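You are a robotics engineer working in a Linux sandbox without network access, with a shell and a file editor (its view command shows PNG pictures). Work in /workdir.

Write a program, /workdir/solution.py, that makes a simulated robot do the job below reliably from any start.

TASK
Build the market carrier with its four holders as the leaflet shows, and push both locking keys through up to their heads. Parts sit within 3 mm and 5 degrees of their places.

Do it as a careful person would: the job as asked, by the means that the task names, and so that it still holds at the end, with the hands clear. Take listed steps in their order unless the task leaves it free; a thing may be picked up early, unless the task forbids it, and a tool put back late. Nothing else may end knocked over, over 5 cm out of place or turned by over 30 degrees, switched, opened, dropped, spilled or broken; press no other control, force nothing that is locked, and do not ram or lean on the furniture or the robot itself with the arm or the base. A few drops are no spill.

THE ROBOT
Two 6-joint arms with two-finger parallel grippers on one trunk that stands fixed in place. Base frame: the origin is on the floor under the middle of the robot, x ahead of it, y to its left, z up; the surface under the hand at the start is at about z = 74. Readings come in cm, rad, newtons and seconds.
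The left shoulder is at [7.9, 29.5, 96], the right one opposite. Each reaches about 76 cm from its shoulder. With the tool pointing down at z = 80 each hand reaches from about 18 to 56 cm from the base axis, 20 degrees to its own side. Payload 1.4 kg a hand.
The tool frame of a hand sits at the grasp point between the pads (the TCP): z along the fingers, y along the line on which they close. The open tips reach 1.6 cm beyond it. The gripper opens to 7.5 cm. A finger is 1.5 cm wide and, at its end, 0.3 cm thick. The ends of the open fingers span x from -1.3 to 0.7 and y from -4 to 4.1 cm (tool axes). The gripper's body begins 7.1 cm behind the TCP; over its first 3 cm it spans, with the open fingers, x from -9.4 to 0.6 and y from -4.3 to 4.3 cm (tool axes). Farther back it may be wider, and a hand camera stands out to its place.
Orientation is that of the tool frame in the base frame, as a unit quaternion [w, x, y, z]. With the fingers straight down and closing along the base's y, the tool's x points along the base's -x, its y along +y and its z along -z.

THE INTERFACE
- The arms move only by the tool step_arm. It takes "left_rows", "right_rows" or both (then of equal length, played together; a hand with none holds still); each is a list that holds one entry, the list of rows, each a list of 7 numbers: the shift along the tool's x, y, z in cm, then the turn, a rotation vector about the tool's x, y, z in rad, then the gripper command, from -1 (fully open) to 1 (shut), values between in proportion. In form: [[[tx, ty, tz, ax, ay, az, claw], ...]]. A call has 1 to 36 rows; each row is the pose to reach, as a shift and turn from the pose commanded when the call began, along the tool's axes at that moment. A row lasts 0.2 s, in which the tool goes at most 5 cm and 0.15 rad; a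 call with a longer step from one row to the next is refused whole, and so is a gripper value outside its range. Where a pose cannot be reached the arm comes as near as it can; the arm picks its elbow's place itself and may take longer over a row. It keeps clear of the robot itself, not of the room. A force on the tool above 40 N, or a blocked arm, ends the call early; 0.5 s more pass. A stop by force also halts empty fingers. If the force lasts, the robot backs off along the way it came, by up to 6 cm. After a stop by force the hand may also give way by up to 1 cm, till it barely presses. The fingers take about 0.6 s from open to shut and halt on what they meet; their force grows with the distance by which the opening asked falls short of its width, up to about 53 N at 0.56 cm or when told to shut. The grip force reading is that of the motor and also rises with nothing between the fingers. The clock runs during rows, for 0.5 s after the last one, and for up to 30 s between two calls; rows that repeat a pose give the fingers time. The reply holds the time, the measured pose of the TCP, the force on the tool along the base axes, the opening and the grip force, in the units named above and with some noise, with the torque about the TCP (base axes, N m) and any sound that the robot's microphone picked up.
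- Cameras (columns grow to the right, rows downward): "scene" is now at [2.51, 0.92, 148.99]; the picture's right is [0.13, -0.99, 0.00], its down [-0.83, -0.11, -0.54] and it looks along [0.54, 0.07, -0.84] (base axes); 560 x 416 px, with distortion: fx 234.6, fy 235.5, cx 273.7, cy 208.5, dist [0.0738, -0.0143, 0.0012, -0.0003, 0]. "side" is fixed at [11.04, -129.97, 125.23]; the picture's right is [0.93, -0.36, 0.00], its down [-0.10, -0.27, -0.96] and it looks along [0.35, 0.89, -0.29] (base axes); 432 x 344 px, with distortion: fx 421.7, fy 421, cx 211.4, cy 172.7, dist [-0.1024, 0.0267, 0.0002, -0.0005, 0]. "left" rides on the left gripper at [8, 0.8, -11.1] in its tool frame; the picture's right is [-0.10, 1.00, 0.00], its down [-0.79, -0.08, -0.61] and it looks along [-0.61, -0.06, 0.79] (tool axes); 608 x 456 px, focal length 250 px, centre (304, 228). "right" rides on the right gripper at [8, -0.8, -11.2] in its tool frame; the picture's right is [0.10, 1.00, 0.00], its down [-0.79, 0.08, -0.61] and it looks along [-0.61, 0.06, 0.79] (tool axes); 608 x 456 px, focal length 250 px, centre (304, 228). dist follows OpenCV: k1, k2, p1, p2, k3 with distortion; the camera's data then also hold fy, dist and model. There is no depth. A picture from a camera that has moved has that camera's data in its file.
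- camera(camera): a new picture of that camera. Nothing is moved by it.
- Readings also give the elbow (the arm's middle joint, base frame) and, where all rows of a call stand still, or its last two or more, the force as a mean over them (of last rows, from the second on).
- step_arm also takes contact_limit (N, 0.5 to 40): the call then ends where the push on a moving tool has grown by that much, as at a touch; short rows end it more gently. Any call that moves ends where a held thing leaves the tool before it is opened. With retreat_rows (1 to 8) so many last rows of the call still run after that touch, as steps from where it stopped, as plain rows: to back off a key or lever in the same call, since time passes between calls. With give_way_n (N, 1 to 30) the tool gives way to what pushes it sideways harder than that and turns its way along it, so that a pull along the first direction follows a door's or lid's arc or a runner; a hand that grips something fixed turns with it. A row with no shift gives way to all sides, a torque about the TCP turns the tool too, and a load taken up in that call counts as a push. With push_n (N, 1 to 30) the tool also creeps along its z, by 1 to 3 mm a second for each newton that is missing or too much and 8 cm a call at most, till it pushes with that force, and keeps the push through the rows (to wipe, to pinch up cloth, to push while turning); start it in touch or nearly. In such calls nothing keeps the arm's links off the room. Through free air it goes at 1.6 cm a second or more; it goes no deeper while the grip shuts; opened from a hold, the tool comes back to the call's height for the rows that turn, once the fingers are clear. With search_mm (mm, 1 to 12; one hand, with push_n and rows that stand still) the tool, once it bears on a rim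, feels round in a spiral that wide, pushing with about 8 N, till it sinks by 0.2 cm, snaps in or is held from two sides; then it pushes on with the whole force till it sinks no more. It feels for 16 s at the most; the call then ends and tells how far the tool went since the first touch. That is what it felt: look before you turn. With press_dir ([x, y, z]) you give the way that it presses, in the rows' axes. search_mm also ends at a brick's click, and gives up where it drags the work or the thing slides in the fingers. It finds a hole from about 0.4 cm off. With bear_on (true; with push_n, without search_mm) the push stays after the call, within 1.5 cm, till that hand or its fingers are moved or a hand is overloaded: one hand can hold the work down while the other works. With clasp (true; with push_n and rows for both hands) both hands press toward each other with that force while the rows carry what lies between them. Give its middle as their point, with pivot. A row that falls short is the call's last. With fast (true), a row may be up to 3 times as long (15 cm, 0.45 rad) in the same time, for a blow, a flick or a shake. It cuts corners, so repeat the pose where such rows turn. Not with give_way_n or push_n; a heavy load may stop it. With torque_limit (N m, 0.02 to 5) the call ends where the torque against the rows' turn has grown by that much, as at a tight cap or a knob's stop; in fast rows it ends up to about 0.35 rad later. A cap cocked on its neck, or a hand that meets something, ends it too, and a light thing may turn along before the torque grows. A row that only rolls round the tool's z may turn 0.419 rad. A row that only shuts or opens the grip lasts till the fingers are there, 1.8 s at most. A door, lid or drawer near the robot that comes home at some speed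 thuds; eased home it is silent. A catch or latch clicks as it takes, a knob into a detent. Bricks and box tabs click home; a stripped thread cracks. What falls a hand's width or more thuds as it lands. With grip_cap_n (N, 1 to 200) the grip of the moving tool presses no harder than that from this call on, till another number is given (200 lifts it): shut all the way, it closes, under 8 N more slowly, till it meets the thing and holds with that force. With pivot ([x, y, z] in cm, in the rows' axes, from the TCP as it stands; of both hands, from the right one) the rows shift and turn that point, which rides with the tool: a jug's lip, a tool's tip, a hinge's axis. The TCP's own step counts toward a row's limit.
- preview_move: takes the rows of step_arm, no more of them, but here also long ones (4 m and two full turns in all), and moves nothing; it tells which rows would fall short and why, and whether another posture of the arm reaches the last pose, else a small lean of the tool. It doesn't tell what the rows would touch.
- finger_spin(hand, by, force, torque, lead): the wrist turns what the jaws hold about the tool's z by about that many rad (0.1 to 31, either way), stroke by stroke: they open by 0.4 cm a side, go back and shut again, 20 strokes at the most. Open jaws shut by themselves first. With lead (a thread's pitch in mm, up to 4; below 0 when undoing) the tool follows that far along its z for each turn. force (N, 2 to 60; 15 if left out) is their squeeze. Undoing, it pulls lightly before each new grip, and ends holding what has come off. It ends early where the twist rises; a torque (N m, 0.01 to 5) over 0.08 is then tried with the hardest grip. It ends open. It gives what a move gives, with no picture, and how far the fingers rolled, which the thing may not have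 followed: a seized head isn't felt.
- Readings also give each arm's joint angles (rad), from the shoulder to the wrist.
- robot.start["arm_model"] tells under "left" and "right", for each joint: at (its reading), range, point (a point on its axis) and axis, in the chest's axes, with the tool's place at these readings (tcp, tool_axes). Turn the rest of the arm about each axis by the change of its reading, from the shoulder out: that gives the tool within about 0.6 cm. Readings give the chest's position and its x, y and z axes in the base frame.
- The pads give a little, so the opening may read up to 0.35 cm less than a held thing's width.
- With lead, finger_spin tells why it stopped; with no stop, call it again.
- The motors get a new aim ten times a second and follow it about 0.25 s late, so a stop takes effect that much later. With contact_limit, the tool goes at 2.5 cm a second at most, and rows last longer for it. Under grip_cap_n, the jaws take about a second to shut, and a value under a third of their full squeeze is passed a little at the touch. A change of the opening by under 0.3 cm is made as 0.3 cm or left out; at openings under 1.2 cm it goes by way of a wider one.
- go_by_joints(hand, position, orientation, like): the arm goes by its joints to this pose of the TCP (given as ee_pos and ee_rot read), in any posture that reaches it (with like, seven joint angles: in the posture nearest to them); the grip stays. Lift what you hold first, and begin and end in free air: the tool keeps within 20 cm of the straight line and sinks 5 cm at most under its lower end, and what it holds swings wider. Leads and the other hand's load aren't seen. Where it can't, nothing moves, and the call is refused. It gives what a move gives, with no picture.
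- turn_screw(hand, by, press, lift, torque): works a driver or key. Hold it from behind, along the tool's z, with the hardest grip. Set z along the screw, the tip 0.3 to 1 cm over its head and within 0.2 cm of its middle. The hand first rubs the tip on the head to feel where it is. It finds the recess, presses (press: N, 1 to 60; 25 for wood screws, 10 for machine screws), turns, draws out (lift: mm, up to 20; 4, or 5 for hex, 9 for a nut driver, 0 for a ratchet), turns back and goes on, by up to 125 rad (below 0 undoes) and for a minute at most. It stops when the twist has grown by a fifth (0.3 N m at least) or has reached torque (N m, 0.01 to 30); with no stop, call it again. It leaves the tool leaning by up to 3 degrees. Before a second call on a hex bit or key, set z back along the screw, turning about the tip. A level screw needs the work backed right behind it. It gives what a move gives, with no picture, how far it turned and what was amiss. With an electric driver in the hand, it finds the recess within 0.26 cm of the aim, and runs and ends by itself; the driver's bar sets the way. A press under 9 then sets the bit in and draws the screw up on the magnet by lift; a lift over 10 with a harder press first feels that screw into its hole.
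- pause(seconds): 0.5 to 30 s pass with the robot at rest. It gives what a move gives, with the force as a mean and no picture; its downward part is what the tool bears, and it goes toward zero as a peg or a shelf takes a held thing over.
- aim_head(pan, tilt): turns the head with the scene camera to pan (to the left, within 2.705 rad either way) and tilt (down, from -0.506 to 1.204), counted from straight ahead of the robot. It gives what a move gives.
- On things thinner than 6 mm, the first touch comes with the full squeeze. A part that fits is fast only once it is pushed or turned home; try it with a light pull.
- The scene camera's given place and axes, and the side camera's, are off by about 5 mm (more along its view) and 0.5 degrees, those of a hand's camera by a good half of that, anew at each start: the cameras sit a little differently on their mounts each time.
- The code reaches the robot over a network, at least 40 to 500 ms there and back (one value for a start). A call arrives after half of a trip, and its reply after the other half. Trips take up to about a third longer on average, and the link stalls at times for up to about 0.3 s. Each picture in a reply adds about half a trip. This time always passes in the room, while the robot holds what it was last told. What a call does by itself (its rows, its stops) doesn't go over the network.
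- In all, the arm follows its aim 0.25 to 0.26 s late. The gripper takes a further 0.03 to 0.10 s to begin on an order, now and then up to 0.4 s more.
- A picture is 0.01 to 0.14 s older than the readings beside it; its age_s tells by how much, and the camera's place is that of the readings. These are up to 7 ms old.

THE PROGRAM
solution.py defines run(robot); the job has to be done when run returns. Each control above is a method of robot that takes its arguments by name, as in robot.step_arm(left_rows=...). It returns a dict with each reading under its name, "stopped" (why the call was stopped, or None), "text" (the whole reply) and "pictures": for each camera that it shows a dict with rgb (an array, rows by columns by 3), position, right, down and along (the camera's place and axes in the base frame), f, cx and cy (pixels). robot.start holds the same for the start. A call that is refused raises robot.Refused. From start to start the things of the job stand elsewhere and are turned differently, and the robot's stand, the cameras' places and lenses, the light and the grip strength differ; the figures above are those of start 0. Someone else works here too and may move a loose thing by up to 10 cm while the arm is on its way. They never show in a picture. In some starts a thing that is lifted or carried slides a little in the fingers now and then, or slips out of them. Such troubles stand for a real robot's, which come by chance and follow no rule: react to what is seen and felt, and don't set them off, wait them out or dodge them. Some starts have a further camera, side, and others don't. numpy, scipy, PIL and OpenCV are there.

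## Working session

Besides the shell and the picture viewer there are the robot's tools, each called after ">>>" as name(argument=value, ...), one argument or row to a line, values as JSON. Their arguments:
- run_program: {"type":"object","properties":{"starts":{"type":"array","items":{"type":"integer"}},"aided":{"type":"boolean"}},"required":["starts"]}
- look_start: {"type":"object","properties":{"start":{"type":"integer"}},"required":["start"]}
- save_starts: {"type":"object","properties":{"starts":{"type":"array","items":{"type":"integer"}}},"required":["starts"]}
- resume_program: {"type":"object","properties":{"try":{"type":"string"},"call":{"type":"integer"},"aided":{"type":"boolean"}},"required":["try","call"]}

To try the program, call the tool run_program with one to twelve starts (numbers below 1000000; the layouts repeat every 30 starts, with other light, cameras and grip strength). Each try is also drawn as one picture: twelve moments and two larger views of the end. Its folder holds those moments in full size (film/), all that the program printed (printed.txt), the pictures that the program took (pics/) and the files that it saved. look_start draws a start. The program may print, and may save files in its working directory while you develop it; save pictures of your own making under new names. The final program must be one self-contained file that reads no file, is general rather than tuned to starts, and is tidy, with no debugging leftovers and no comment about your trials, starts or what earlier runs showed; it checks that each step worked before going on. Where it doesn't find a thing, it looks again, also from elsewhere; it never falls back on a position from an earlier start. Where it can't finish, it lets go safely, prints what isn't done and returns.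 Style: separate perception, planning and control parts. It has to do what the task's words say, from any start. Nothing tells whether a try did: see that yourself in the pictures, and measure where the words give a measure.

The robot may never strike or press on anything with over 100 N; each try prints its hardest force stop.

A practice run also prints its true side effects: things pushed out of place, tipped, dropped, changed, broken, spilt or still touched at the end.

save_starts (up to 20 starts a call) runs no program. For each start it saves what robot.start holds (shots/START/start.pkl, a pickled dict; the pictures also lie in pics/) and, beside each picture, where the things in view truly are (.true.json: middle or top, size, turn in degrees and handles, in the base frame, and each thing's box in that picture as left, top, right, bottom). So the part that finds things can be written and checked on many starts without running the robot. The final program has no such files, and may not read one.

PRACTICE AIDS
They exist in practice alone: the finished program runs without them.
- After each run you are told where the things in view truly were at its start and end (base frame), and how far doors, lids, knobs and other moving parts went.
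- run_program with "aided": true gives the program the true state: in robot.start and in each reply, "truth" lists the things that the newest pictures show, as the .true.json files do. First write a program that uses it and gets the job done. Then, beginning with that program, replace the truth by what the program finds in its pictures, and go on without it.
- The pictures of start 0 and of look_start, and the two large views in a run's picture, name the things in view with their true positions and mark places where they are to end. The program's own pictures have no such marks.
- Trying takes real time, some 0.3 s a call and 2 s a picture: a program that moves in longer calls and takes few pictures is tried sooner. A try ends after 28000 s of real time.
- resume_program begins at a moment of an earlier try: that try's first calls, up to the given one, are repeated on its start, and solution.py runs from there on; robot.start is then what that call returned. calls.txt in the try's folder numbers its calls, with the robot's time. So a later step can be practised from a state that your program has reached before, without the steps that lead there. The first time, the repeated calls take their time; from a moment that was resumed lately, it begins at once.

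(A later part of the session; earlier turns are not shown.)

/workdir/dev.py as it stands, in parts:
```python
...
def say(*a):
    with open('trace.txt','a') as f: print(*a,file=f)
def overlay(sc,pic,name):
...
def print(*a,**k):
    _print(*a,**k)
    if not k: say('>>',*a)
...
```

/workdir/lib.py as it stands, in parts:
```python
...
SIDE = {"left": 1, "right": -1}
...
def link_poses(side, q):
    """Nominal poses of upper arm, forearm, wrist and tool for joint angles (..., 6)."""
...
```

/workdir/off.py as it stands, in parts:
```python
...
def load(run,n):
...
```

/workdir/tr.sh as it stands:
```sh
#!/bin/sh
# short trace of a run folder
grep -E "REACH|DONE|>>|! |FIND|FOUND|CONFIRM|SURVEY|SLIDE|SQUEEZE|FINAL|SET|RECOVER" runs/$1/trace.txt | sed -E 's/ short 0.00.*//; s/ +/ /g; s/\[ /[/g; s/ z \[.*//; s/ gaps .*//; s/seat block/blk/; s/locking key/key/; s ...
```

View /workdir/v.jpg

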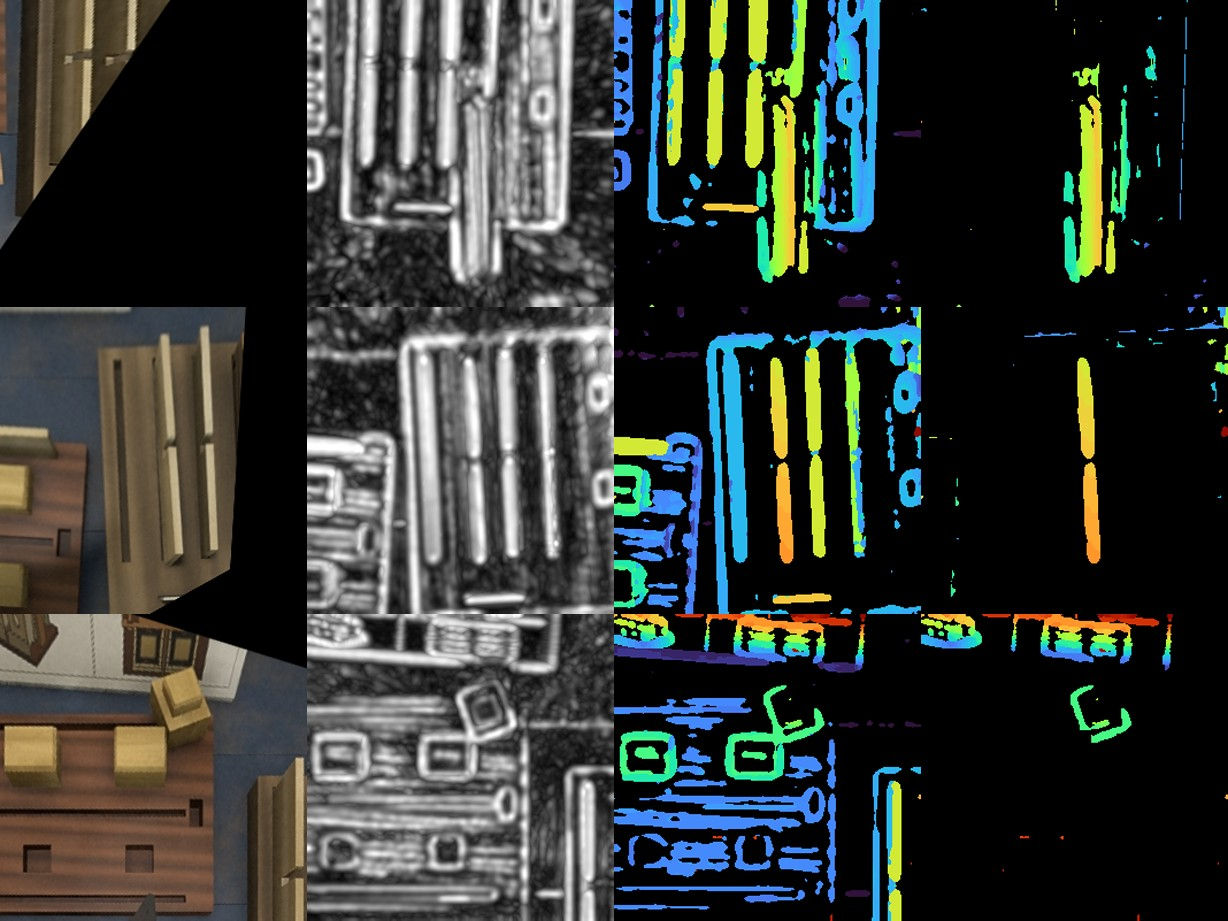

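```bash
cd /workdir && cp -r src bak/src_025; for s in 0 5 13 15 6; do echo "=== $s"; ./tr.sh 025_start$s 120 | grep -v -E " ok1$|SQUEEZE|ok0.0|ok9[67]" | head -24; done
```

```text
=== 0

SURVEY #40 missing [] off [] least seen [(5, 'block'), (6, 'block')]
#40 handle bar [41.8 -5.1 76.2] right c1.25 w3.4 [0. 0. 1.3] SET [32.9 -43.3 74. ] up1
#71 holder [49. 13.8 87.6] left c0.55 w0.7 [4.2 0. 13.2] SET [35.8 46.1 74. ] up1
#101 blk [34.4 12.4 76.7] right c0.66 w4.4 [0. 0. 2.1] SET [33.3 -23. 74. ] up1
#127 key [34.1 4. 76.8] left c0.91 w1.9 [-1. 0. 2.1] SET [33. 30.5 74. ] up1
SLIDE [45. 1.3 74. ]
#154 carrier floor [50. -9. 76.5] right c0.40 w4.3 [-5.6 8.7 2. ]
#249 blk [37.1 35.8 76.6] left c3.21 w5.3 [0. 0. 2.4]
>> Mishap: the blk won't go into its seat
RECOVER #382 SET [42.1 26. 74. ] up1
#433 holder [32. 45.4 87.8] left c0.56 w0.7 [4.2 0. 13.2] SET [35.1 21. 74. ] up1
#779 holder [70.9 40.6 87.4] left c1.49 w0.7 [-1.8 -3.5 13.2] SET [49.5 34.4 74. ] up1
#1027 key [36.9 -16.6 76.6] right c1.07 w1.9 [-1. 0. 2.2] SET [31.8 -47.6 74. ] up1
FINAL ['key'] upr[0.0 -0.0 0.0|-0.1 0.1 0.1] upr[0.0 0.0 -0.0|-0.0 0.2 -0.1] bar[-0.4 -0.3 0.6|-0.3 0.0 -0.0] key[1.0 -0
FINAL [] upr[-0.0 -0.0 0.0|-0.1 -0.1 0.1] upr[0.0 0.0 -0.0|0.0 0.1 0.0] bar[-0.8 -0.2 0.6|-0.4 0.0 0.0] key[0.8 0.3 1.1|
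>> calls 1171 t 2342.2

=== 5

SURVEY #41 missing [] off [] least seen [(6, 'block'), (7, 'block')]
#79 blk [32.8 48.1 77. ] left c2.02 w4.4 [0. 0. 2.4]
>> Mishap: the blk has not stayed in its seat
RECOVER #117
#196 blk [24.5 35.8 76.5] left c3.10 w5.3 [0. 0. 2.1] SET [55.4 43.6 74. ] up1
#569 upright [39.1 -43.8 86.8] right c1.14 w1.4 [0. 0. 12.] SET [23.5 42.8 76.3] up0
#633 upright [44.9 -43.5 92.2] right c1.02 w1.4 [0. 0. 17.8] ok2
#696 handle bar [30.8 -0.4 76.2] left c1.95 w3.4 [2. 0. 1.3] SET [39. 31.7 74. ] up1
#769 key [25.8 11.5 76.1] left c1.44 w1.6 [-1. 0. 1.4] SET [47.5 46.5 74. ] up1
#850 key [25.5 1. 76.1] left c1.44 w1.6 [-1. 0. 1.4] SET [23.1 14.9 74. ] up1
FINAL [] upr[0.0 -0.0 -0.0|0.1 0.2 0.0] upr[0.0 -0.0 -0.0|-0.1 0.2 0.0] bar[1.1 0.1 0.4|-0.2 0.1 -0.0] key[0.2 -0.5 0.2|
>> calls 979 t 1761.3

=== 13

SURVEY #42 missing [] off [] least seen [(6, 'block'), (6, 'g key')]
#42 handle bar [35.8 2.2 75.9] left c1.61 w3.4 [0. 0. 1.4] SET [55.4 47.7 74. ] up1
SLIDE [45. -0.3 74. ]
#70 carrier floor [42.6 -4.1 76.7] right c0.32 w4.3 [-5.6 8.7 2. ]
#506 holder [77. 33.5 87.7] left c1.89 w0.7 [4.3 1.8 13.8]
>> Mishap: the fingers missed the holder
RECOVER #523
#525 holder [77.2 33.4 87.7] left c1.99 w0.7 [4.3 1.8 13.8] SET [47.7 36.2 74. ] up1
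#755 key [46.7 9.2 98. ] left c0.65 w3.4 [-0.3 0. 2.2] ok0.71
FINAL [] upr[0.0 -0.0 -0.0|0.0 0.2 0.1] upr[0.0 -0.0 0.0|0.1 -0.0 0.1] bar[1.1 0.3 0.5|-0.3 0.0 -0.1] key[0.4 -0.4 0.5|-
>> calls 896 t 1580.8

=== 15

SURVEY #43 missing [] off ['long 0.8', 'long divider 0.9', 'long divider 0.9', 'cross divider 0.9', 'carrier upright 1.0
#43 handle bar [34.5 0.6 76.2] right c1.30 w3.4 [0. 0. 1.3] SET [43.3 -48.7 74. ] up1
SLIDE [45. 0.3 74. ]
#75 carrier floor [41.1 -4.6 76.6] right c0.31 w4.3 [-5.6 8.7 2. ]
#201 blk [34.1 26.9 77.2] left c1.65 w5.3 [0. 0. 2.4]
FIND #210 blk [34.5 26.9 74. ]
 CONFIRM blk [38.9 20.1 74. ] up1.0 True
 FOUND [38.9 20.1 74. ] up1.0
>> Mishap: a thing was not where it had been
RECOVER #223
#544 holder [72.3 30.3 87.4] left c1.18 w0.7 [4.2 1.8 13.2] SET [53.3 43.7 74. ] up1
#786 key [27.9 -7.4 76.1] right c1.32 w1.6 [-1. 0. 1.4] SET [36.5 -49.1 74. ] up1
FINAL [] upr[0.0 -0.0 -0.0|0.0 0.2 0.1] upr[0.0 0.0 -0.0|-0.1 0.1 -0.0] bar[-0.2 -0.7 0.5|-0.3 -0.0 0.2] key[0.5 -0.3 0.
>> calls 922 t 1686.2

=== 6

SURVEY #40 missing [] off [] least seen [(5, 'g key'), (6, 'block')]
#40 blk [22.5 21.1 76.9] left c0.78 w4.4 [0. 0. 2.1] SET [24. -1.2 74. ] up1
#105 blk [31.3 42.4 76.7] left c4.77 w4.4 [0. 0. 2.1] SET [29.1 46.6 74. ] up1
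#174 holder [40. 35. 87.8] left c0.49 w0.7 [-4.2 0. 13.2] SET [47.1 41.8 74. ] up1
#244 blk [38.9 49.7 76.5] left c4.87 w4.4 [0. 0. 2.1] SET [27.5 48. 74. ] up1
#725 handle bar [30.2 15.9 75.7] left c2.06 w3.4 [2. 0. 1.4] ok2
#844 key [25.2 30. 76.6] left c1.08 w1.9 [-1. 0. 2.] SET [49.3 44.1 74. ] up1
FINAL [] upr[0.0 -0.0 -0.0|0.1 0.2 -0.1] upr[0.0 0.0 0.0|-0.1 0.1 -0.1] bar[0.5 0.0 0.6|-0.3 0.0 0.1] key[1.6 0.3 1.8|-0
>> calls 980 t 2086.1
```

```bash
cd /workdir && for s in 1:139 7:429 16:441 20:466; do r=${s%:*}; n=${s#*:}; python3 - <<E
import pickle,numpy as np
from lib import *
np.set_printoptions(suppress=True,precision=1)
L=pickle.load(open('runs/025_start$r/log.pkl','rb'))
print('start $r',[(l[0],l[1][0],link_poses(SIDE[l[1]],l[3])[3][:3,3].round(0).tolist(),round(l[6],1),bool(l[7])) for l in L if $n-8<=l[0]<=$n+1][-4:])
E
done; grep -B6 "held thing left" runs/025_start{1,7,16,20}/trace.txt | cut -d/ -f2- | sed -E 's/ +/ /g; s/trace.txt//' | cut -c1-110
```

```text
start 1 [(131, 'l', [38.0, 44.0, 77.0], 5.9, False), (132, 'l', [38.0, 44.0, 77.0], 4.3, False), (133, 'l', [38.0, 44.0, 80.0], 4.3, True), (136, 'l', [49.0, 1.0, 91.0], 4.3, True)]
start 7 [(424, 'r', [51.0, -23.0, 82.0], 2.3, False), (425, 'r', [53.0, -24.0, 79.0], 2.3, False), (426, 'r', [53.0, -24.0, 79.0], 0.7, False), (427, 'r', [53.0, -24.0, 83.0], 0.6, True)]
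start 16 [(437, 'r', [40.0, -20.0, 82.0], 2.2, False), (438, 'r', [40.0, -20.0, 82.0], 2.2, False), (439, 'r', [42.0, -20.0, 79.0], 2.2, False), (440, 'r', [42.0, -20.0, 79.0], 0.7, False)]
start 20 [(461, 'l', [34.0, 42.0, 88.0], 2.2, False), (462, 'l', [34.0, 42.0, 88.0], 2.2, False), (463, 'l', [34.0, 43.0, 88.0], 0.7, False), (464, 'l', [34.0, 43.0, 91.0], 0.7, True)]
025_start1/- at [-0.4 0.2 0.6|-0.1 -0.2 -0.3]
025_start1/- o44l 69/99 fl - #134
025_start1/- held [0.7 0.0 -0.5|-0.1 0.4 0.2] gap 4.3
025_start1/- INSERT [-5.6 5. 0.8] z [-0. -0.7 -0.7]
025_start1/- o45l 68/97 fl 186/212 #137 [14.5 -23.6 132.1|-3.7 2.0 3.6] 
025_start1/- o46s - fl 101/119 #138 [14.5 -23.6 132.1|-3.7 2.0 3.6] 
025_start1/: ! 139 stopped in row 4 (left hand): the held thing left the tool; the commanded pose is now the m
--
025_start7/- o170r 87/120 fl 105/134 #421
025_start7/- o171s 13/14 fl 116/138 #422
025_start7/- at [1.6 -0.4 0.3|-0.1 0.1 -0.0]
025_start7/- o172r 49/68 fl 75/101 #428
025_start7/- held [1.2 -0.6 0.7|-2.2 -2.0 1.3] gap 0.62
025_start7/- INSERT [ 0. -0. 1.] z [ 0. 0.5 -0.9]
025_start7/: ! 429 stopped in row 6 (right hand): the held thing left the tool; the commanded pose is now the 
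--
025_start16/- o183s 28/31 fl 92/107 #430
025_start16/- o184r 57/64 fl 147/179 #432
025_start16/- o185s 28/31 fl 92/107 #433
025_start16/- o186r 67/92 fl 175/209 #435
025_start16/- o187s 16/18 fl 93/107 #436
025_start16/- at [0.5 0.8 -0.1|0.2 -0.2 -0.3]
025_start16/: ! 441 stopped in row 7 (right hand): the held thing left the tool; the commanded pose is now the
--
025_start20/- o189l 153/220 fl - #458
025_start20/- o190s 16/17 fl 84/102 #459
025_start20/- at [1.6 -0.1 0.7|0.1 0.2 0.0]
025_start20/- o191l 127/182 fl - #465
025_start20/- held [-1.9 -0.0 -0.8|-0.4 0.3 -0.1] gap 0.72
025_start20/- INSERT [-5.6 -5. 1.8] z [ 0.7 -0.1 -0.7]
025_start20/: ! 466 stopped in row 5 (left hand): the held thing left the tool; the commanded pose is now the 
```

```bash
cd /workdir && ls && wc -l src/*.py && cat src/a_geometry.py src/b_arm.py
```

```text
b1.py
b2.py
b3.py
b4.py
bak
cal0.py
cal2.pkl
cams6.pkl
cams6b.pkl
cat.py
chk.py
ctl0.py
d1.py
d2.py
d3.py
d4.py
dev.py
dfit.py
dims.py
e.py
ed.py
ed1.py
ed2.py
ed3.py
ed4.py
ed5.py
ed6.py
ed7.py
edit.py
exp_base.py
fake.py
fl1.py
fl2.py
gr.py
grmodel.py
h1.py
k1.py
kfit.py
kfit2.py
kin.py
l1.py
l2.py
lag2.py
lagscan.py
lib.py
log.pkl
m1.py
m2.py
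m3.py
m4.py
main0.py
mkexp.sh
mont.py
off.py
p1.py
p2.py
p3.py
p4.py
p4a.txt
p4b.txt
p5.py
p6.py
p7.py
pics
plot.py
room.py
rs.py
runs
s1.py
s2.py
s3.py
shots
sol_survey.py
solution.py
src
start0
sv.py
sw1.py
t.py
t1.py
t2.py
t3.py
tools.py
tr.sh
trace.pkl
up.py
v
v.jpg
w.sh
   118 src/a_geometry.py
   175 src/b_arm.py
    97 src/c0_shape.py
   164 src/c1_kit.py
   216 src/d0_vision.py
   239 src/d1_scene.py
   156 src/d2_finder.py
    84 src/d3_stock.py
   145 src/e0_collision.py
    83 src/e1_grasps.py
   128 src/e1b_seats.py
   340 src/e2_planner.py
   214 src/f0_arm.py
   168 src/g0_survey.py
   130 src/g1_handling.py
   165 src/g2_fitting.py
   222 src/g3_job.py
  2844 total
"""Builds the market carrier from its kit with two arms and their cameras.

Lengths are in cm and angles in rad. Poses are 4 x 4 matrices in the base frame.
The sections are: geometry, the arm's model, the parts' shapes, perception, planning,
control, and the job itself.
"""
import contextlib
import dataclasses
import functools
import itertools

import cv2
import numpy as np
from scipy.spatial import ConvexHull
from scipy.spatial.transform import Rotation

# ======================================================================================
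# Geometry
# ======================================================================================

EYE = np.eye(4)
UP = np.array([0.0, 0.0, 1.0])


def pose(rot=None, pos=(0, 0, 0)):
    out = np.eye(4)
    if rot is not None:
        out[:3, :3] = rot
    out[:3, 3] = pos
    return out


def shift(x=0.0, y=0.0, z=0.0):
    return pose(pos=(x, y, z))


def turn(axis, angle, pos=(0, 0, 0)):
    """Pose(s) at pos, turned by angle about coordinate axis 0, 1 or 2."""
    angle = np.asarray(angle, float)
    out = np.zeros(angle.shape + (4, 4))
    i, j = (axis + 1) % 3, (axis + 2) % 3
    out[..., axis, axis] = out[..., 3, 3] = 1
    out[..., i, i] = out[..., j, j] = np.cos(angle)
    out[..., j, i] = np.sin(angle)
    out[..., i, j] = -out[..., j, i]
    out[..., :3, 3] = pos
    return out


def inverse(T):
    out = np.zeros_like(T)
    out[..., :3, :3] = np.swapaxes(T[..., :3, :3], -1, -2)
    out[..., :3, 3] = -(out[..., :3, :3] @ T[..., :3, 3:])[..., 0]
    out[..., 3, 3] = 1
    return out


def apply(T, points):
    """Points (n, 3) moved by one pose or by each of a stack of poses."""
    points = np.asarray(points, float)
    if points.ndim == 1:
        return T[..., :3, :3] @ points + T[..., :3, 3]
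    return points @ np.swapaxes(T[..., :3, :3], -1, -2) + T[..., None, :3, 3]


def from_vector(v):
    """Pose(s) from a shift and a rotation vector."""
    v = np.asarray(v, float)
    out = turn(2, np.zeros(v.shape[:-1]), v[..., :3])
    out[..., :3, :3] = Rotation.from_rotvec(v[..., 3:]).as_matrix()
    return out


def to_vector(T):
    return np.concatenate([T[..., :3, 3], Rotation.from_matrix(T[..., :3, :3]).as_rotvec()], -1)


def separation(A, B):
    """Distance and angle between two poses."""
    v = to_vector(inverse(A) @ B)
    return np.linalg.norm(v[:3]), np.linalg.norm(v[3:])


def blend(A, B, t):
    return A @ from_vector(np.multiply.outer(t, to_vector(inverse(A) @ B)))


def lines(stops, step):
    """Poses about a step apart on straight lines through the stops, from beyond the first."""
    out = []
    for A, B in zip(stops, stops[1:]):
        distance, angle = separation(A, B)
        count = int(max(distance, 15 * angle) / step) + 1
        out += list(blend(A, B, np.arange(1, count + 1) / count))
    return np.array(out)


def adjoint(T):
    """Maps a small motion given in the axes of T to the outer frame."""
    out = np.zeros((6, 6))
    out[:3, :3] = out[3:, 3:] = T[:3, :3]
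    out[:3, 3:] = np.cross(T[:3, 3], T[:3, :3], axisb=0, axisc=0)
    return out


def unit(v):
    v = np.asarray(v, float)
    return v / (np.linalg.norm(v, axis=-1, keepdims=True) + 1e-12)


def heading(T):
    return np.arctan2(T[1, 0], T[0, 0])


def wrap(angle, period=2 * np.pi):
    return (angle + period / 2) % period - period / 2


# ======================================================================================
# The arm's model
# ======================================================================================

SIDE = {"left": 1, "right": -1}
OTHER = {"left": "right", "right": "left"}
Q_LOW = np.array([-2.583, -1.536, 0.40, -1.536, 0.035, -2.059])
Q_HIGH = np.array([3.019, 2.059, 3.054, 1.536, 3.107, 2.059])
FULL_GAP = 7.5
TOOL_DOWN = pose(np.diag([-1.0, 1.0, -1.0]))


def link_poses(side, q):
    """Nominal poses of upper arm, forearm, wrist and tool for joint angles (..., 6)."""
    q = np.asarray(q, float)
    upper = turn(2, -side * q[..., 0], (6, 30 * side, 96)) @ turn(1, q[..., 1], (2, 0, 0))
    fore = upper @ turn(1, q[..., 2], (0, 0, 26.4))
    wrist = fore @ turn(1, q[..., 3], (-6, 0, 24.5))
    tool = (wrist @ turn(0, -side * (q[..., 4] - np.pi / 2), (0, 0, 7.4))
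            @ turn(2, -side * q[..., 5]) @ shift(4.4, 0, 16.65))
    return upper, fore, wrist, tool


def joint_angles(side, T):
    """Nominal joint angles for tool poses (..., 4, 4); NaN where out of reach."""
    w = apply(T, (-4.4, 0, -16.65)) - (6, 30 * side, 96)
    azimuth = np.arctan2(w[..., 1], w[..., 0])
    local = turn(2, -azimuth) @ T
    pitch = (np.arctan2(local[..., 0, 2], local[..., 2, 2]) + 0.5) % (2 * np.pi) - 0.5
    swing = np.arcsin(np.clip(-local[..., 1, 2], -1, 1))
    out = np.hypot(w[..., 0], w[..., 1]) - 2 - 7.4 * np.sin(pitch)
    up = w[..., 2] - 7.4 * np.cos(pitch)
    a, b, crank = 26.4, np.hypot(24.5, 6), np.arctan2(6, 24.5)
    cosine = (out ** 2 + up ** 2 - a * a - b * b) / (2 * a * b)
    bend = np.arccos(np.where(np.abs(cosine) <= 1.03, np.clip(cosine, -1, 1), np.nan))
    shoulder = np.arctan2(out, up) - np.arctan2(b * np.sin(bend), a + b * np.cos(bend))
    rest = turn(0, -swing) @ turn(1, -pitch) @ local
    roll = np.arctan2(rest[..., 1, 0], rest[..., 0, 0])
    return np.stack([-side * azimuth, shoulder, bend + crank, pitch - shoulder - bend - crank,
                     np.pi / 2 - side * swing, -side * roll], -1)


def limit_margin(q):
    """How far the joints are from their nearest end; negative where out of reach."""
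    return np.nan_to_num(np.minimum(q - Q_LOW, Q_HIGH - q).min(-1), nan=-1.0)


LEVERS = np.array([55.0, 55.0, 45.0, 28.0, 22.0, 14.0])


def travel(a, b):
    """About how far (cm) the hand's outermost points go between two postures."""
    return np.linalg.norm((np.asarray(b) - a) * LEVERS, axis=-1)


def gravity_torques(q):
    """Approximate torques (N m) that the arm's weight puts on its joints."""
    pitch = q[..., 1] + q[..., 2] + q[..., 3]
    swing = q[..., 4] - np.pi / 2
    wrist = (0.95 + 0.45 * np.cos(swing)) * np.sin(pitch)
    elbow = wrist + 4.6 * np.sin(q[..., 1] + q[..., 2] - 0.27)
    shoulder = elbow + 8.0 * np.sin(q[..., 1])
    zero = np.zeros_like(pitch)
    return np.stack([zero, shoulder, elbow, wrist, 0.45 * np.sin(swing) * np.cos(pitch), zero], -1)


def joint_twists(side, q):
    """The tool's nominal motion in the base frame (rows) for each joint (columns)."""
    upper, fore, wrist, tool = link_poses(side, q)
    foot, centre = np.broadcast_to(shift(6, 30 * side), upper.shape), wrist @ shift(z=7.4)
    points = np.stack([T[..., :3, 3] for T in (foot, upper, fore, wrist, centre, centre)], -1)
    axes = np.stack([-side * foot[..., :3, 2], *[upper[..., :3, 1]] * 3, -side * wrist[..., :3, 0], -side * tool[..., :3, 2]], -1)
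    return np.concatenate([np.cross(points, axes, axis=-2), axes], -2)


class ArmModel:
    """Where an arm truly is for given motor angles.

    The errors are a shift and turn of the whole arm, the joints' zeros, their sag under load,
    their play, the camera's seat on the hand, and a small rest that drifts with the posture.
    The first acts through the joints, by MOST_BEND at the most, and so fades near full stretch.
    Perception estimates them as the work goes on.
    """

    WHOLE, ZERO, SAG, PLAY, SEAT, DRIFT = (slice(i, i + 6) for i in range(0, 36, 6))
    MOST_BEND = 0.11
    SPREAD = np.r_[0.8, 0.7, 0.5, 0.012, 0.016, 0.018,
                   0.015, 0.015, 0.015, 0.035, 0.035, 0.06,
                   1e-6, 0.002, 0.002, 0.012, 0.015, 1e-6,
                   [0.001] * 6,
                   0.25, 0.25, 0.25, 0.004, 0.004, 0.004,
                   0.0014, 0.0012, 0.0014, 0.0016, 0.0016, 0.0018]

    def __init__(self, hand, camera_seat):
        self.side = SIDE[hand]
        self.nominal_seat = camera_seat
        self.to_base = adjoint(shift(6, 30 * self.side, 90))
        self.errors = np.zeros(36)
        self.errors[self.PLAY] = (-0.002, -0.001, 0, 0, 0, 0)

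    def bend(self, q, drive, errors):
        """True less motor angles; drive is the side, -1 to 1, on which each joint's play is taken up."""
        twists = joint_twists(self.side, np.clip(np.nan_to_num(q), Q_LOW, Q_HIGH))
        motion = np.broadcast_arrays(errors[..., self.WHOLE] @ self.to_base.T, q)[0]
        whole = np.linalg.solve(twists, motion[..., None])[..., 0]
        whole /= (1 + ((whole / self.MOST_BEND) ** 20).max(-1, keepdims=True)) ** 0.05
        whole[..., 0] += self.side * errors[..., 5]
        return (whole + errors[..., self.ZERO] + errors[..., self.DRIFT] + errors[..., self.PLAY] * drive
                + errors[..., self.SAG] * gravity_torques(q))

    def seat(self):
        """The camera's pose in the tool frame."""
        return self.nominal_seat @ from_vector(self.errors[self.SEAT])

    def links(self, q, drive=0.0):
        return link_poses(self.side, q + self.bend(q, drive, self.errors))

    def tool(self, q, drive=0.0):
        return self.links(q, drive)[3]

    def solve(self, T, drive=0.0):
        """Motor angles that put the tool truly at T."""
        true = joint_angles(self.side, T)
        q, near = true.copy(), limit_margin(true) > -0.25
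        drive = np.broadcast_to(drive, q.shape)[near]
        for _ in range(4):
            q[near] = true[near] - self.bend(q[near], drive, self.errors)
        return q

    def twists(self, q):
        """The tool's motion in the base frame (rows) for each joint's (columns)."""
        return to_vector(self.tool(q + 1e-5 * np.eye(6)) @ inverse(self.tool(q))).T * 1e5

    def sensitivity(self, q, drive):
        """The tool's motion in the base frame (rows) for each of the errors (columns)."""
        bends = self.bend(q, drive, self.errors + 1e-5 * np.eye(37, 36))
        return joint_twists(self.side, q + bends[36]) @ (bends[:36] - bends[36]).T * 1e5


PAD_MIDDLE = np.array([-0.25, 0.0, 0.8])

# A finger's outline: at each z of the tool, the x of its back edge and its thickness.
FINGER_OUTLINE = np.array([(1.42, -0.9, 0.36), (1.0, -1.1, 0.42), (0.5, -1.35, 0.5),
                           (-0.1, -1.7, 0.66), (-0.9, -2.2, 0.9), (-1.9, -2.8, 1.3),
                           (-3.1, -3.8, 1.8), (-4.5, -5.6, 2.3), (-6.1, -8.9, 2.6)])


def finger_spheres():
    """Spheres (x, y, z, radius) that fill the +y finger, with its pad at y = 0."""
    out = []
    for z, back, thick in FINGER_OUTLINE:
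        radius = thick / 2
        first, last = 0.65 - radius, back + radius - 0.1
        for x in np.linspace(first, last, int((first - last) / max(1.3 * radius, 0.4)) + 2):
            out.append((x, radius, z, radius))
    return np.array(out)


FINGER = finger_spheres()
PALM = np.array([(x, y, -8.3, 1.7) for x in (-0.9, -3.2, -5.6, -7.9) for y in (-3.2, -1.1, 1.1, 3.2)]
                + [(-4.4, 0, z, 3.3) for z in (-11.5, -14, -16.5)]
                + [(-7.3, y, -10.6, 1.7) for y in (-1.5, 1.5)]
                + [(x, 0, -12.0, 1.0) for x in (0, 1.6, 3.2, 4.8, 6.4)]
                + [(8.9, 0, -12.2, 2.4)])
LIMB_SPHERES = [np.array([(0, 0, z, 4.6) for z in (12, 17, 22)] + [(0, 0, 26.4, 5.6)]),
                np.array([(-6, 0, z, 3.7) for z in (2, 6, 10, 14, 18, 21)] + [(-6, 0, 24.5, 4.8)]),
                np.array([(0, 0, 7.4, 3.7), (-6.5, 0, 7.4, 4.2), (-4, 0, 3, 4.0)])]


def hand_spheres(gap):
    """Spheres of the hand in the tool frame, the fingers first."""
    finger = FINGER + (0, gap / 2, 0, 0)
    return np.vstack([finger, finger * (1, -1, 1, 1), PALM])
```

```bash
cd /workdir && cat src/c0_shape.py src/c1_kit.py
```

```text
# ======================================================================================
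# The parts' shapes
# ======================================================================================

def both(half, middle=0.0):
    return middle - half, middle + half


def cuboid(x, y, z):
    return np.array(list(itertools.product(x, y, z)), float)


def frustum(low_half, low, high_half, high):
    return np.vstack([cuboid(both(low_half[0]), both(low_half[1]), [low]),
                      cuboid(both(high_half[0]), both(high_half[1]), [high])])


def carved(bounds, holes):
    """Cuboids that together make up a cuboid less the holes; all are given by their bounds."""
    pieces = [np.array(bounds, float)]
    for hole in np.array(holes, float):
        whole, pieces = pieces, []
        for piece in whole:
            if np.any(piece[:, 0] >= hole[:, 1]) or np.any(piece[:, 1] <= hole[:, 0]):
                pieces.append(piece)
                continue
            for axis, end in itertools.product((2, 1, 0), (0, 1)):
                if piece[axis, 0] < hole[axis, end] < piece[axis, 1]:
                    pieces.append(piece.copy())
                    pieces[-1][axis, 1 - end] = piece[axis, end] = hole[axis, end]
    return [cuboid(*piece) for piece in pieces]


def faces(corners):
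    """Planes (normal, offset) of the corners' convex hull, with the normals pointing out."""
    planes = ConvexHull(corners).equations
    same = np.abs(planes[:, None] - planes).max(2) < 1e-4
    return planes[same.argmax(1) == np.arange(len(planes))]


class Solid:
    """A body made of convex pieces, each given by its corners."""

    def __init__(self, pieces):
        self.pieces = pieces
        planes = [faces(corners) for corners in pieces]
        most = max(len(p) for p in planes)
        self.planes = np.array([np.resize(p, (most, 4)) for p in planes], np.float32)
        self.bounds = np.array([(corners.min(0), corners.max(0)) for corners in pieces])
        self.corners = np.vstack(pieces)
        self.low, self.high = self.corners.min(0), self.corners.max(0)
        self.middle = (self.low + self.high) / 2
        self.radius = np.linalg.norm(self.high - self.middle)

    def heights(self, points):
        return np.moveaxis(self.planes[..., :3] @ points.T.astype(np.float32), -1, 0) + self.planes[..., 3]

    def distance(self, points):
        """About how far the points lie outside; negative inside."""
        beyond = np.maximum(self.bounds[:, 0] - points[:, None], points[:, None] - self.bounds[:, 1])
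        from_bounds = np.linalg.norm(np.maximum(beyond, 0), axis=2) + np.minimum(beyond.max(2), 0)
        return np.maximum(self.heights(points).max(2), from_bounds).min(1)

    def entry(self, eye, points, margin=-0.01):
        """The share of each way from the eye to a point at which it enters the grown body, or inf."""
        rays = points - eye
        along = np.clip(rays @ (self.middle - eye) / (rays * rays).sum(1), 0, 1)
        near = np.linalg.norm(eye + along[:, None] * rays - self.middle, axis=1) < self.radius + 2 * abs(margin)
        out = np.full(len(points), np.inf)
        if near.any():
            first, last = self.heights(eye[None]) - margin, self.heights(points[near]) - margin
            rise = last - first
            crossing = -first / np.where(rise == 0, 1e-9, rise)
            enter = np.maximum(np.where(rise < 0, crossing, 0).max(2), 0)
            leave = np.minimum(np.where(rise >= 0, crossing, 1).min(2), 1)
            out[near] = np.where(enter < leave, enter, np.inf).min(1)
        return out

    def creases(self, step):
        """Points along the body's edges, and the edges' directions there."""
        points, directions = [], []
        for corners in self.pieces:
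            planes = faces(corners)
            on = np.abs(corners @ planes[:, :3].T + planes[:, 3]) < 1e-3
            for i, j in itertools.combinations(range(len(corners)), 2):
                length = np.linalg.norm(corners[j] - corners[i])
                if (on[i] & on[j]).sum() >= 2 and length > 0.25:
                    count = int(length / step) + 1
                    t = 0.5 + (np.arange(count) + 0.5 - count / 2) / count * (length - 0.15) / length
                    points.append(corners[i] + t[:, None] * (corners[j] - corners[i]))
                    directions.append(np.tile((corners[j] - corners[i]) / length, (count, 1)))
        points, directions = np.vstack(points), np.vstack(directions)
        across = unit(np.cross(directions, (0.31, 0.53, 0.79)))
        filled = np.mean([self.distance(points + 0.02 * (np.cos(a) * across + np.sin(a) * np.cross(directions, across))) < 0
                          for a in np.arange(36) * np.pi / 18], 0)
        keep = (np.abs(filled - 0.5) > 0.06) & (filled < 0.92)
        return points[keep], directions[keep]
def span(x0, x1, y0, y1, z0, z1):
    """A box as (pose, half sizes) from its bounds."""
    low, high = np.array([x0, y0, z0], float), np.array([x1, y1, z1], float)
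    return pose(pos=(low + high) / 2), (high - low) / 2


def box_around(corners):
    return span(*np.c_[corners.min(0), corners.max(0)].ravel())


def box_solid(boxes):
    return Solid([apply(T, cuboid(*map(both, half))) for T, half in boxes])


def spread_out(points, count):
    """Indices of so many of the points, each as far as can be from those before it."""
    distances = np.linalg.norm(points - points.mean(0), axis=1)
    chosen = [distances.argmin()]
    distances = np.full(len(points), np.inf)
    for _ in range(min(count, len(points)) - 1):
        distances = np.minimum(distances, np.linalg.norm(points - points[chosen[-1]], axis=1))
        chosen.append(distances.argmax())
    return np.array(chosen)


HALF_TURN = turn(2, np.pi)
ON_SIDE, ON_HEAD, ON_END = turn(0, np.pi / 2), turn(0, np.pi), turn(1, -np.pi / 2)


class Shape(Solid):
    """A kind of part: its edges to see it by, and its bulk to keep clear of.

    A part stands on z = 0 of its own frame. Falls are the other ways in which it can lie.
    """

    def __init__(self, pieces, falls=(), boxes=None, twins=(EYE, HALF_TURN)):
        super().__init__(pieces)
        self.twins = twins
        self.boxes = boxes or [box_around(self.corners)]
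        self.edges, self.directions = self.creases(min(0.45, self.radius / 14))
        picks = np.random.default_rng(0).uniform(self.low, self.high, (3000, 3))
        depths = self.distance(picks)
        self.weight = 0.006 * np.prod(self.high - self.low) * (depths < 0).mean()
        inner = picks[depths < 0.5 * depths.min()]
        self.inner = inner[spread_out(inner, 30)]
        outline = self.edges[spread_out(self.edges, int(8 * self.radius) + 20)]
        self.spheres = np.c_[outline, np.full(len(outline), 0.15)]
        self.rests = [self.laid(T) for T in (EYE, *falls)]
        self.stable = [T for T in self.rests if self.steadiness(T) > 0.13]

    def laid(self, T):
        """The pose T, lifted so that the part touches z = 0."""
        return shift(z=-apply(T, self.corners)[:, 2].min()) @ T

    def steadiness(self, T):
        """The half width of the foot on which the part stands in the pose T, over the height of its middle."""
        corners = apply(T, self.corners)
        return np.ptp(corners[corners[:, 2] < 0.05, :2], axis=0).min() / 2 / apply(T, self.middle)[2]

    def at_rest(self, T, level):
        """The pose nearest to T in which the part rests on a surface at this height."""
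        rest = max((r @ twin for r in self.rests for twin in self.twins), key=lambda r: r[2, :3] @ T[2, :3])
        out = turn(2, heading(T @ inverse(rest)), (0, 0, level)) @ rest
        out[:2, 3] += (apply(T, self.middle) - apply(out, self.middle))[:2]
        return out


CORNERS = list(itertools.product((-1, 1), (-1, 1)))
FLOOR_TOP, SEAT_U, SEAT_V, MORTISE_U, GROOVE_V = 1.8, 5.6, 5.0, 11.8, 9.4
RACK_SLOT_STEP, RACK_CARD = 4.2, (-14.8, 6.3, 1.4)


def floor_pieces():
    grooves = [(both(10.675), both(0.425, k * GROOVE_V), (1.0, 3)) for k in (-1, 0, 1)]
    sockets = [(both(1.535, i * SEAT_U), both(1.535, j * SEAT_V), (0.75, 3)) for i, j in CORNERS]
    mortises = [(both(0.735, i * MORTISE_U), both(1.53), (0.5, 3)) for i in (-1, 1)]
    return carved((both(13.7), both(10.8), (0, FLOOR_TOP)), grooves + sockets + mortises)


def rack_pieces():
    slots = [(both(10.78), both(0.475, k * RACK_SLOT_STEP), (1.0, 3)) for k in range(4)]
    mortises = [(both(1.58, x), both(0.78, -5.6), (1.2, 3)) for x in (-4.0, 6.1)]
    card = (both(0.16, RACK_CARD[0]), both(3.15, RACK_CARD[1]), (RACK_CARD[2], 3))
    return carved(((-16.5, 12.1), (-7.8, 14.6), (0, 2.4)), slots + mortises + [card])


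def holder_half(z):
    """Outer half length and half width of a holder at this height."""
    return np.array([3.53 + 0.081 * z, 3.09 + 0.061 * z])


def holder_pieces():
    """Four tapering walls, each with a notch in its top and bottom edge."""
    wall, top, pieces = 0.71, 15.8, []
    for axis, inset, notches in [(1, 0.0, [(1.7, 1.2, 2.95, 0.0), (2.66, 14.5, 4.19, top)]),
                                 (0, wall, [(0.9, 1.5, 2.2, 0.0), (1.65, 14.7, 2.98, top)])]:
        def end(z):
            return holder_half(z)[1 - axis] - inset, z

        outlines = [[(k * end(z)[0], z) for k in (-1, 1) for _, z, _, _ in notches]]
        outlines += [[(k * s, z) for s, z in [(s0, z0), end(z0), end(z1), (s1, z1)]]
                     for k in (-1, 1) for s0, z0, s1, z1 in notches]
        for side, outline in itertools.product((-1, 1), outlines):
            corners = np.array([(side * (holder_half(z)[axis] - d), s, z) for s, z in outline for d in (0, wall)])
            pieces.append(corners[:, [axis, 1 - axis, 2]])
    return pieces


def upright_pieces():
    tenon = carved((both(0.7), both(1.0), (19.0, 22.38)), [(both(1), both(0.44), both(0.45, 21.1))])
    return [cuboid(both(0.7), both(1.5), (0, 1.22)), cuboid(both(0.7), both(2.3), (1.22, 19.0)),
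            *tenon, frustum((0.7, 1.0), 22.38, (0.5, 0.8), 22.7)]


def key_pieces():
    return [cuboid((-1.95, 0), both(0.8), (0, 1.8)), cuboid((0, 2.45), both(0.4), (0, 0.8)),
            np.vstack([cuboid([2.45], both(0.4), (0, 0.8)), cuboid([2.85], both(0.25), both(0.25, 0.4))])]


def bar_pieces():
    holes = [(both(0.755, i * MORTISE_U), both(1.05), (-1, 3)) for i in (-1, 1)]
    return carved((both(14.3), both(1.7), (0, 1.6)), holes + [(both(3.05), both(0.137), (0.6, 3))])


FLOOR = Shape(floor_pieces())
RACK = Shape(rack_pieces(), twins=(EYE,))
BLOCK = Shape([cuboid(both(1.5), both(1.5), (0, 1.0)), cuboid(both(2.65), both(2.2), (1.0, 2.84)),
               frustum((2.65, 2.2), 2.84, (2.4, 1.95), 3.2)], [ON_HEAD, ON_SIDE, ON_END])
LONG = Shape(carved((both(10.6), both(0.375), (0, 4.8)), [(both(0.45), both(1), (2.8, 6))]), [ON_SIDE, ON_HEAD])
CROSS = Shape(carved((both(10.7), both(0.37), (0, 4.0)),
                     [(both(0.45, k * GROOVE_V), both(1), (-1, 2.0)) for k in (-1, 0, 1)]), [ON_SIDE, ON_HEAD])
HOLDER = Shape(holder_pieces(), [turn(0, np.pi / 2 - 0.061), turn(1, np.pi / 2 - 0.081), ON_HEAD],
               [span(-a, a, -b, b, z - 3.95, z) for z in (3.95, 7.9, 11.85, 15.8) for a, b in [holder_half(z)]])
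UPRIGHT = Shape(upright_pieces(), [ON_END, ON_SIDE],
                [span(-0.7, 0.7, -2.3, 2.3, 0, 19.0), span(-0.7, 0.7, -1.0, 1.0, 19.0, 22.7)])
BAR = Shape(bar_pieces(), [ON_HEAD, ON_SIDE])
KEY = Shape(key_pieces(), [ON_SIDE, inverse(ON_SIDE), ON_HEAD, ON_END],
            [span(-1.95, 0, -0.8, 0.8, 0, 1.8), span(0, 2.85, -0.4, 0.4, 0, 0.8)], twins=(EYE,))
CARD = Shape([cuboid(both(3.0), both(0.1), (0, 5.0))], [ON_SIDE], twins=(EYE,))

TABLE_HALF = np.array([35.0, 55.0])
TABLE = Shape([cuboid(*map(both, TABLE_HALF), (-0.3, 0))])
LEAFLET = Shape([np.vstack([cuboid((x, x + 0.15), both(21.2), [z]) for x, z in ((0, 0.35), (15.1, 26.55))])],
                boxes=[(turn(1, 0.523, (7.9, 0, 13.3)), np.array([1.0, 22.0, 16.0])), span(5, 19, -22, 22, 0, 9)])

# What stands in the rack at the start, and where.
RACK_LOAD = [(CROSS, shift(0, 0, 1.0)), *[(LONG, shift(0, k * RACK_SLOT_STEP, 1.0)) for k in (1, 2, 3)],
             (CARD, turn(2, -np.pi / 2, RACK_CARD))]
FULL_RACK = Shape(RACK.pieces + [apply(T, c) for shape, T in RACK_LOAD[:4] for c in shape.pieces], twins=(EYE,))

# The robot's own bulk.
TRUNK = [span(-16, 16.2, -42.5, 42.5, 79, 85.7), span(0, 12.5, 24, 36, 85, 101),
         span(0, 12.5, -36, -24, 85, 101), span(-5, 4, -4.5, 4.5, 85, 160)]
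LIMB_BOXES = [[span(-5, 5, -5, 5, 0, 31.5)], [span(-10.5, -1.5, -4.6, 4.6, -3, 29)],
              [span(-10.5, 4, -4, 4, -3, 11.5)],
              [span(-9.6, 1, -6.5, 6.5, -11, -4), span(-4, 1, -5.3, 5.3, -4, 1.7),
               span(-7.6, -1.2, -3.2, 3.2, -17, -11), span(-1.2, 11.2, -2.2, 2.2, -14.4, -10)]]
TRUNK_SOLID = box_solid(TRUNK[:3])
LIMB_SOLIDS = [box_solid(boxes) for boxes in LIMB_BOXES[:3]]
PALM_SOLID = box_solid([span(-9.6, 0.8, -5.2, 5.2, -11, -6.4), LIMB_BOXES[3][2]])
CAMERA_SOLID = box_solid(LIMB_BOXES[3][3:])
FINGER_SOLIDS = {side: Solid([np.vstack([cuboid((back - 0.1, 0.65), (0, side * thick), [z + 0.2 * (z > 1.2) - 0.6 * (z < -6)])
                                         for z, back, thick in FINGER_OUTLINE[[i, j]]])
                              for i, j in ((0, 3), (3, 5), (5, 7), (7, 8))]) for side in (-1, 1)}
```

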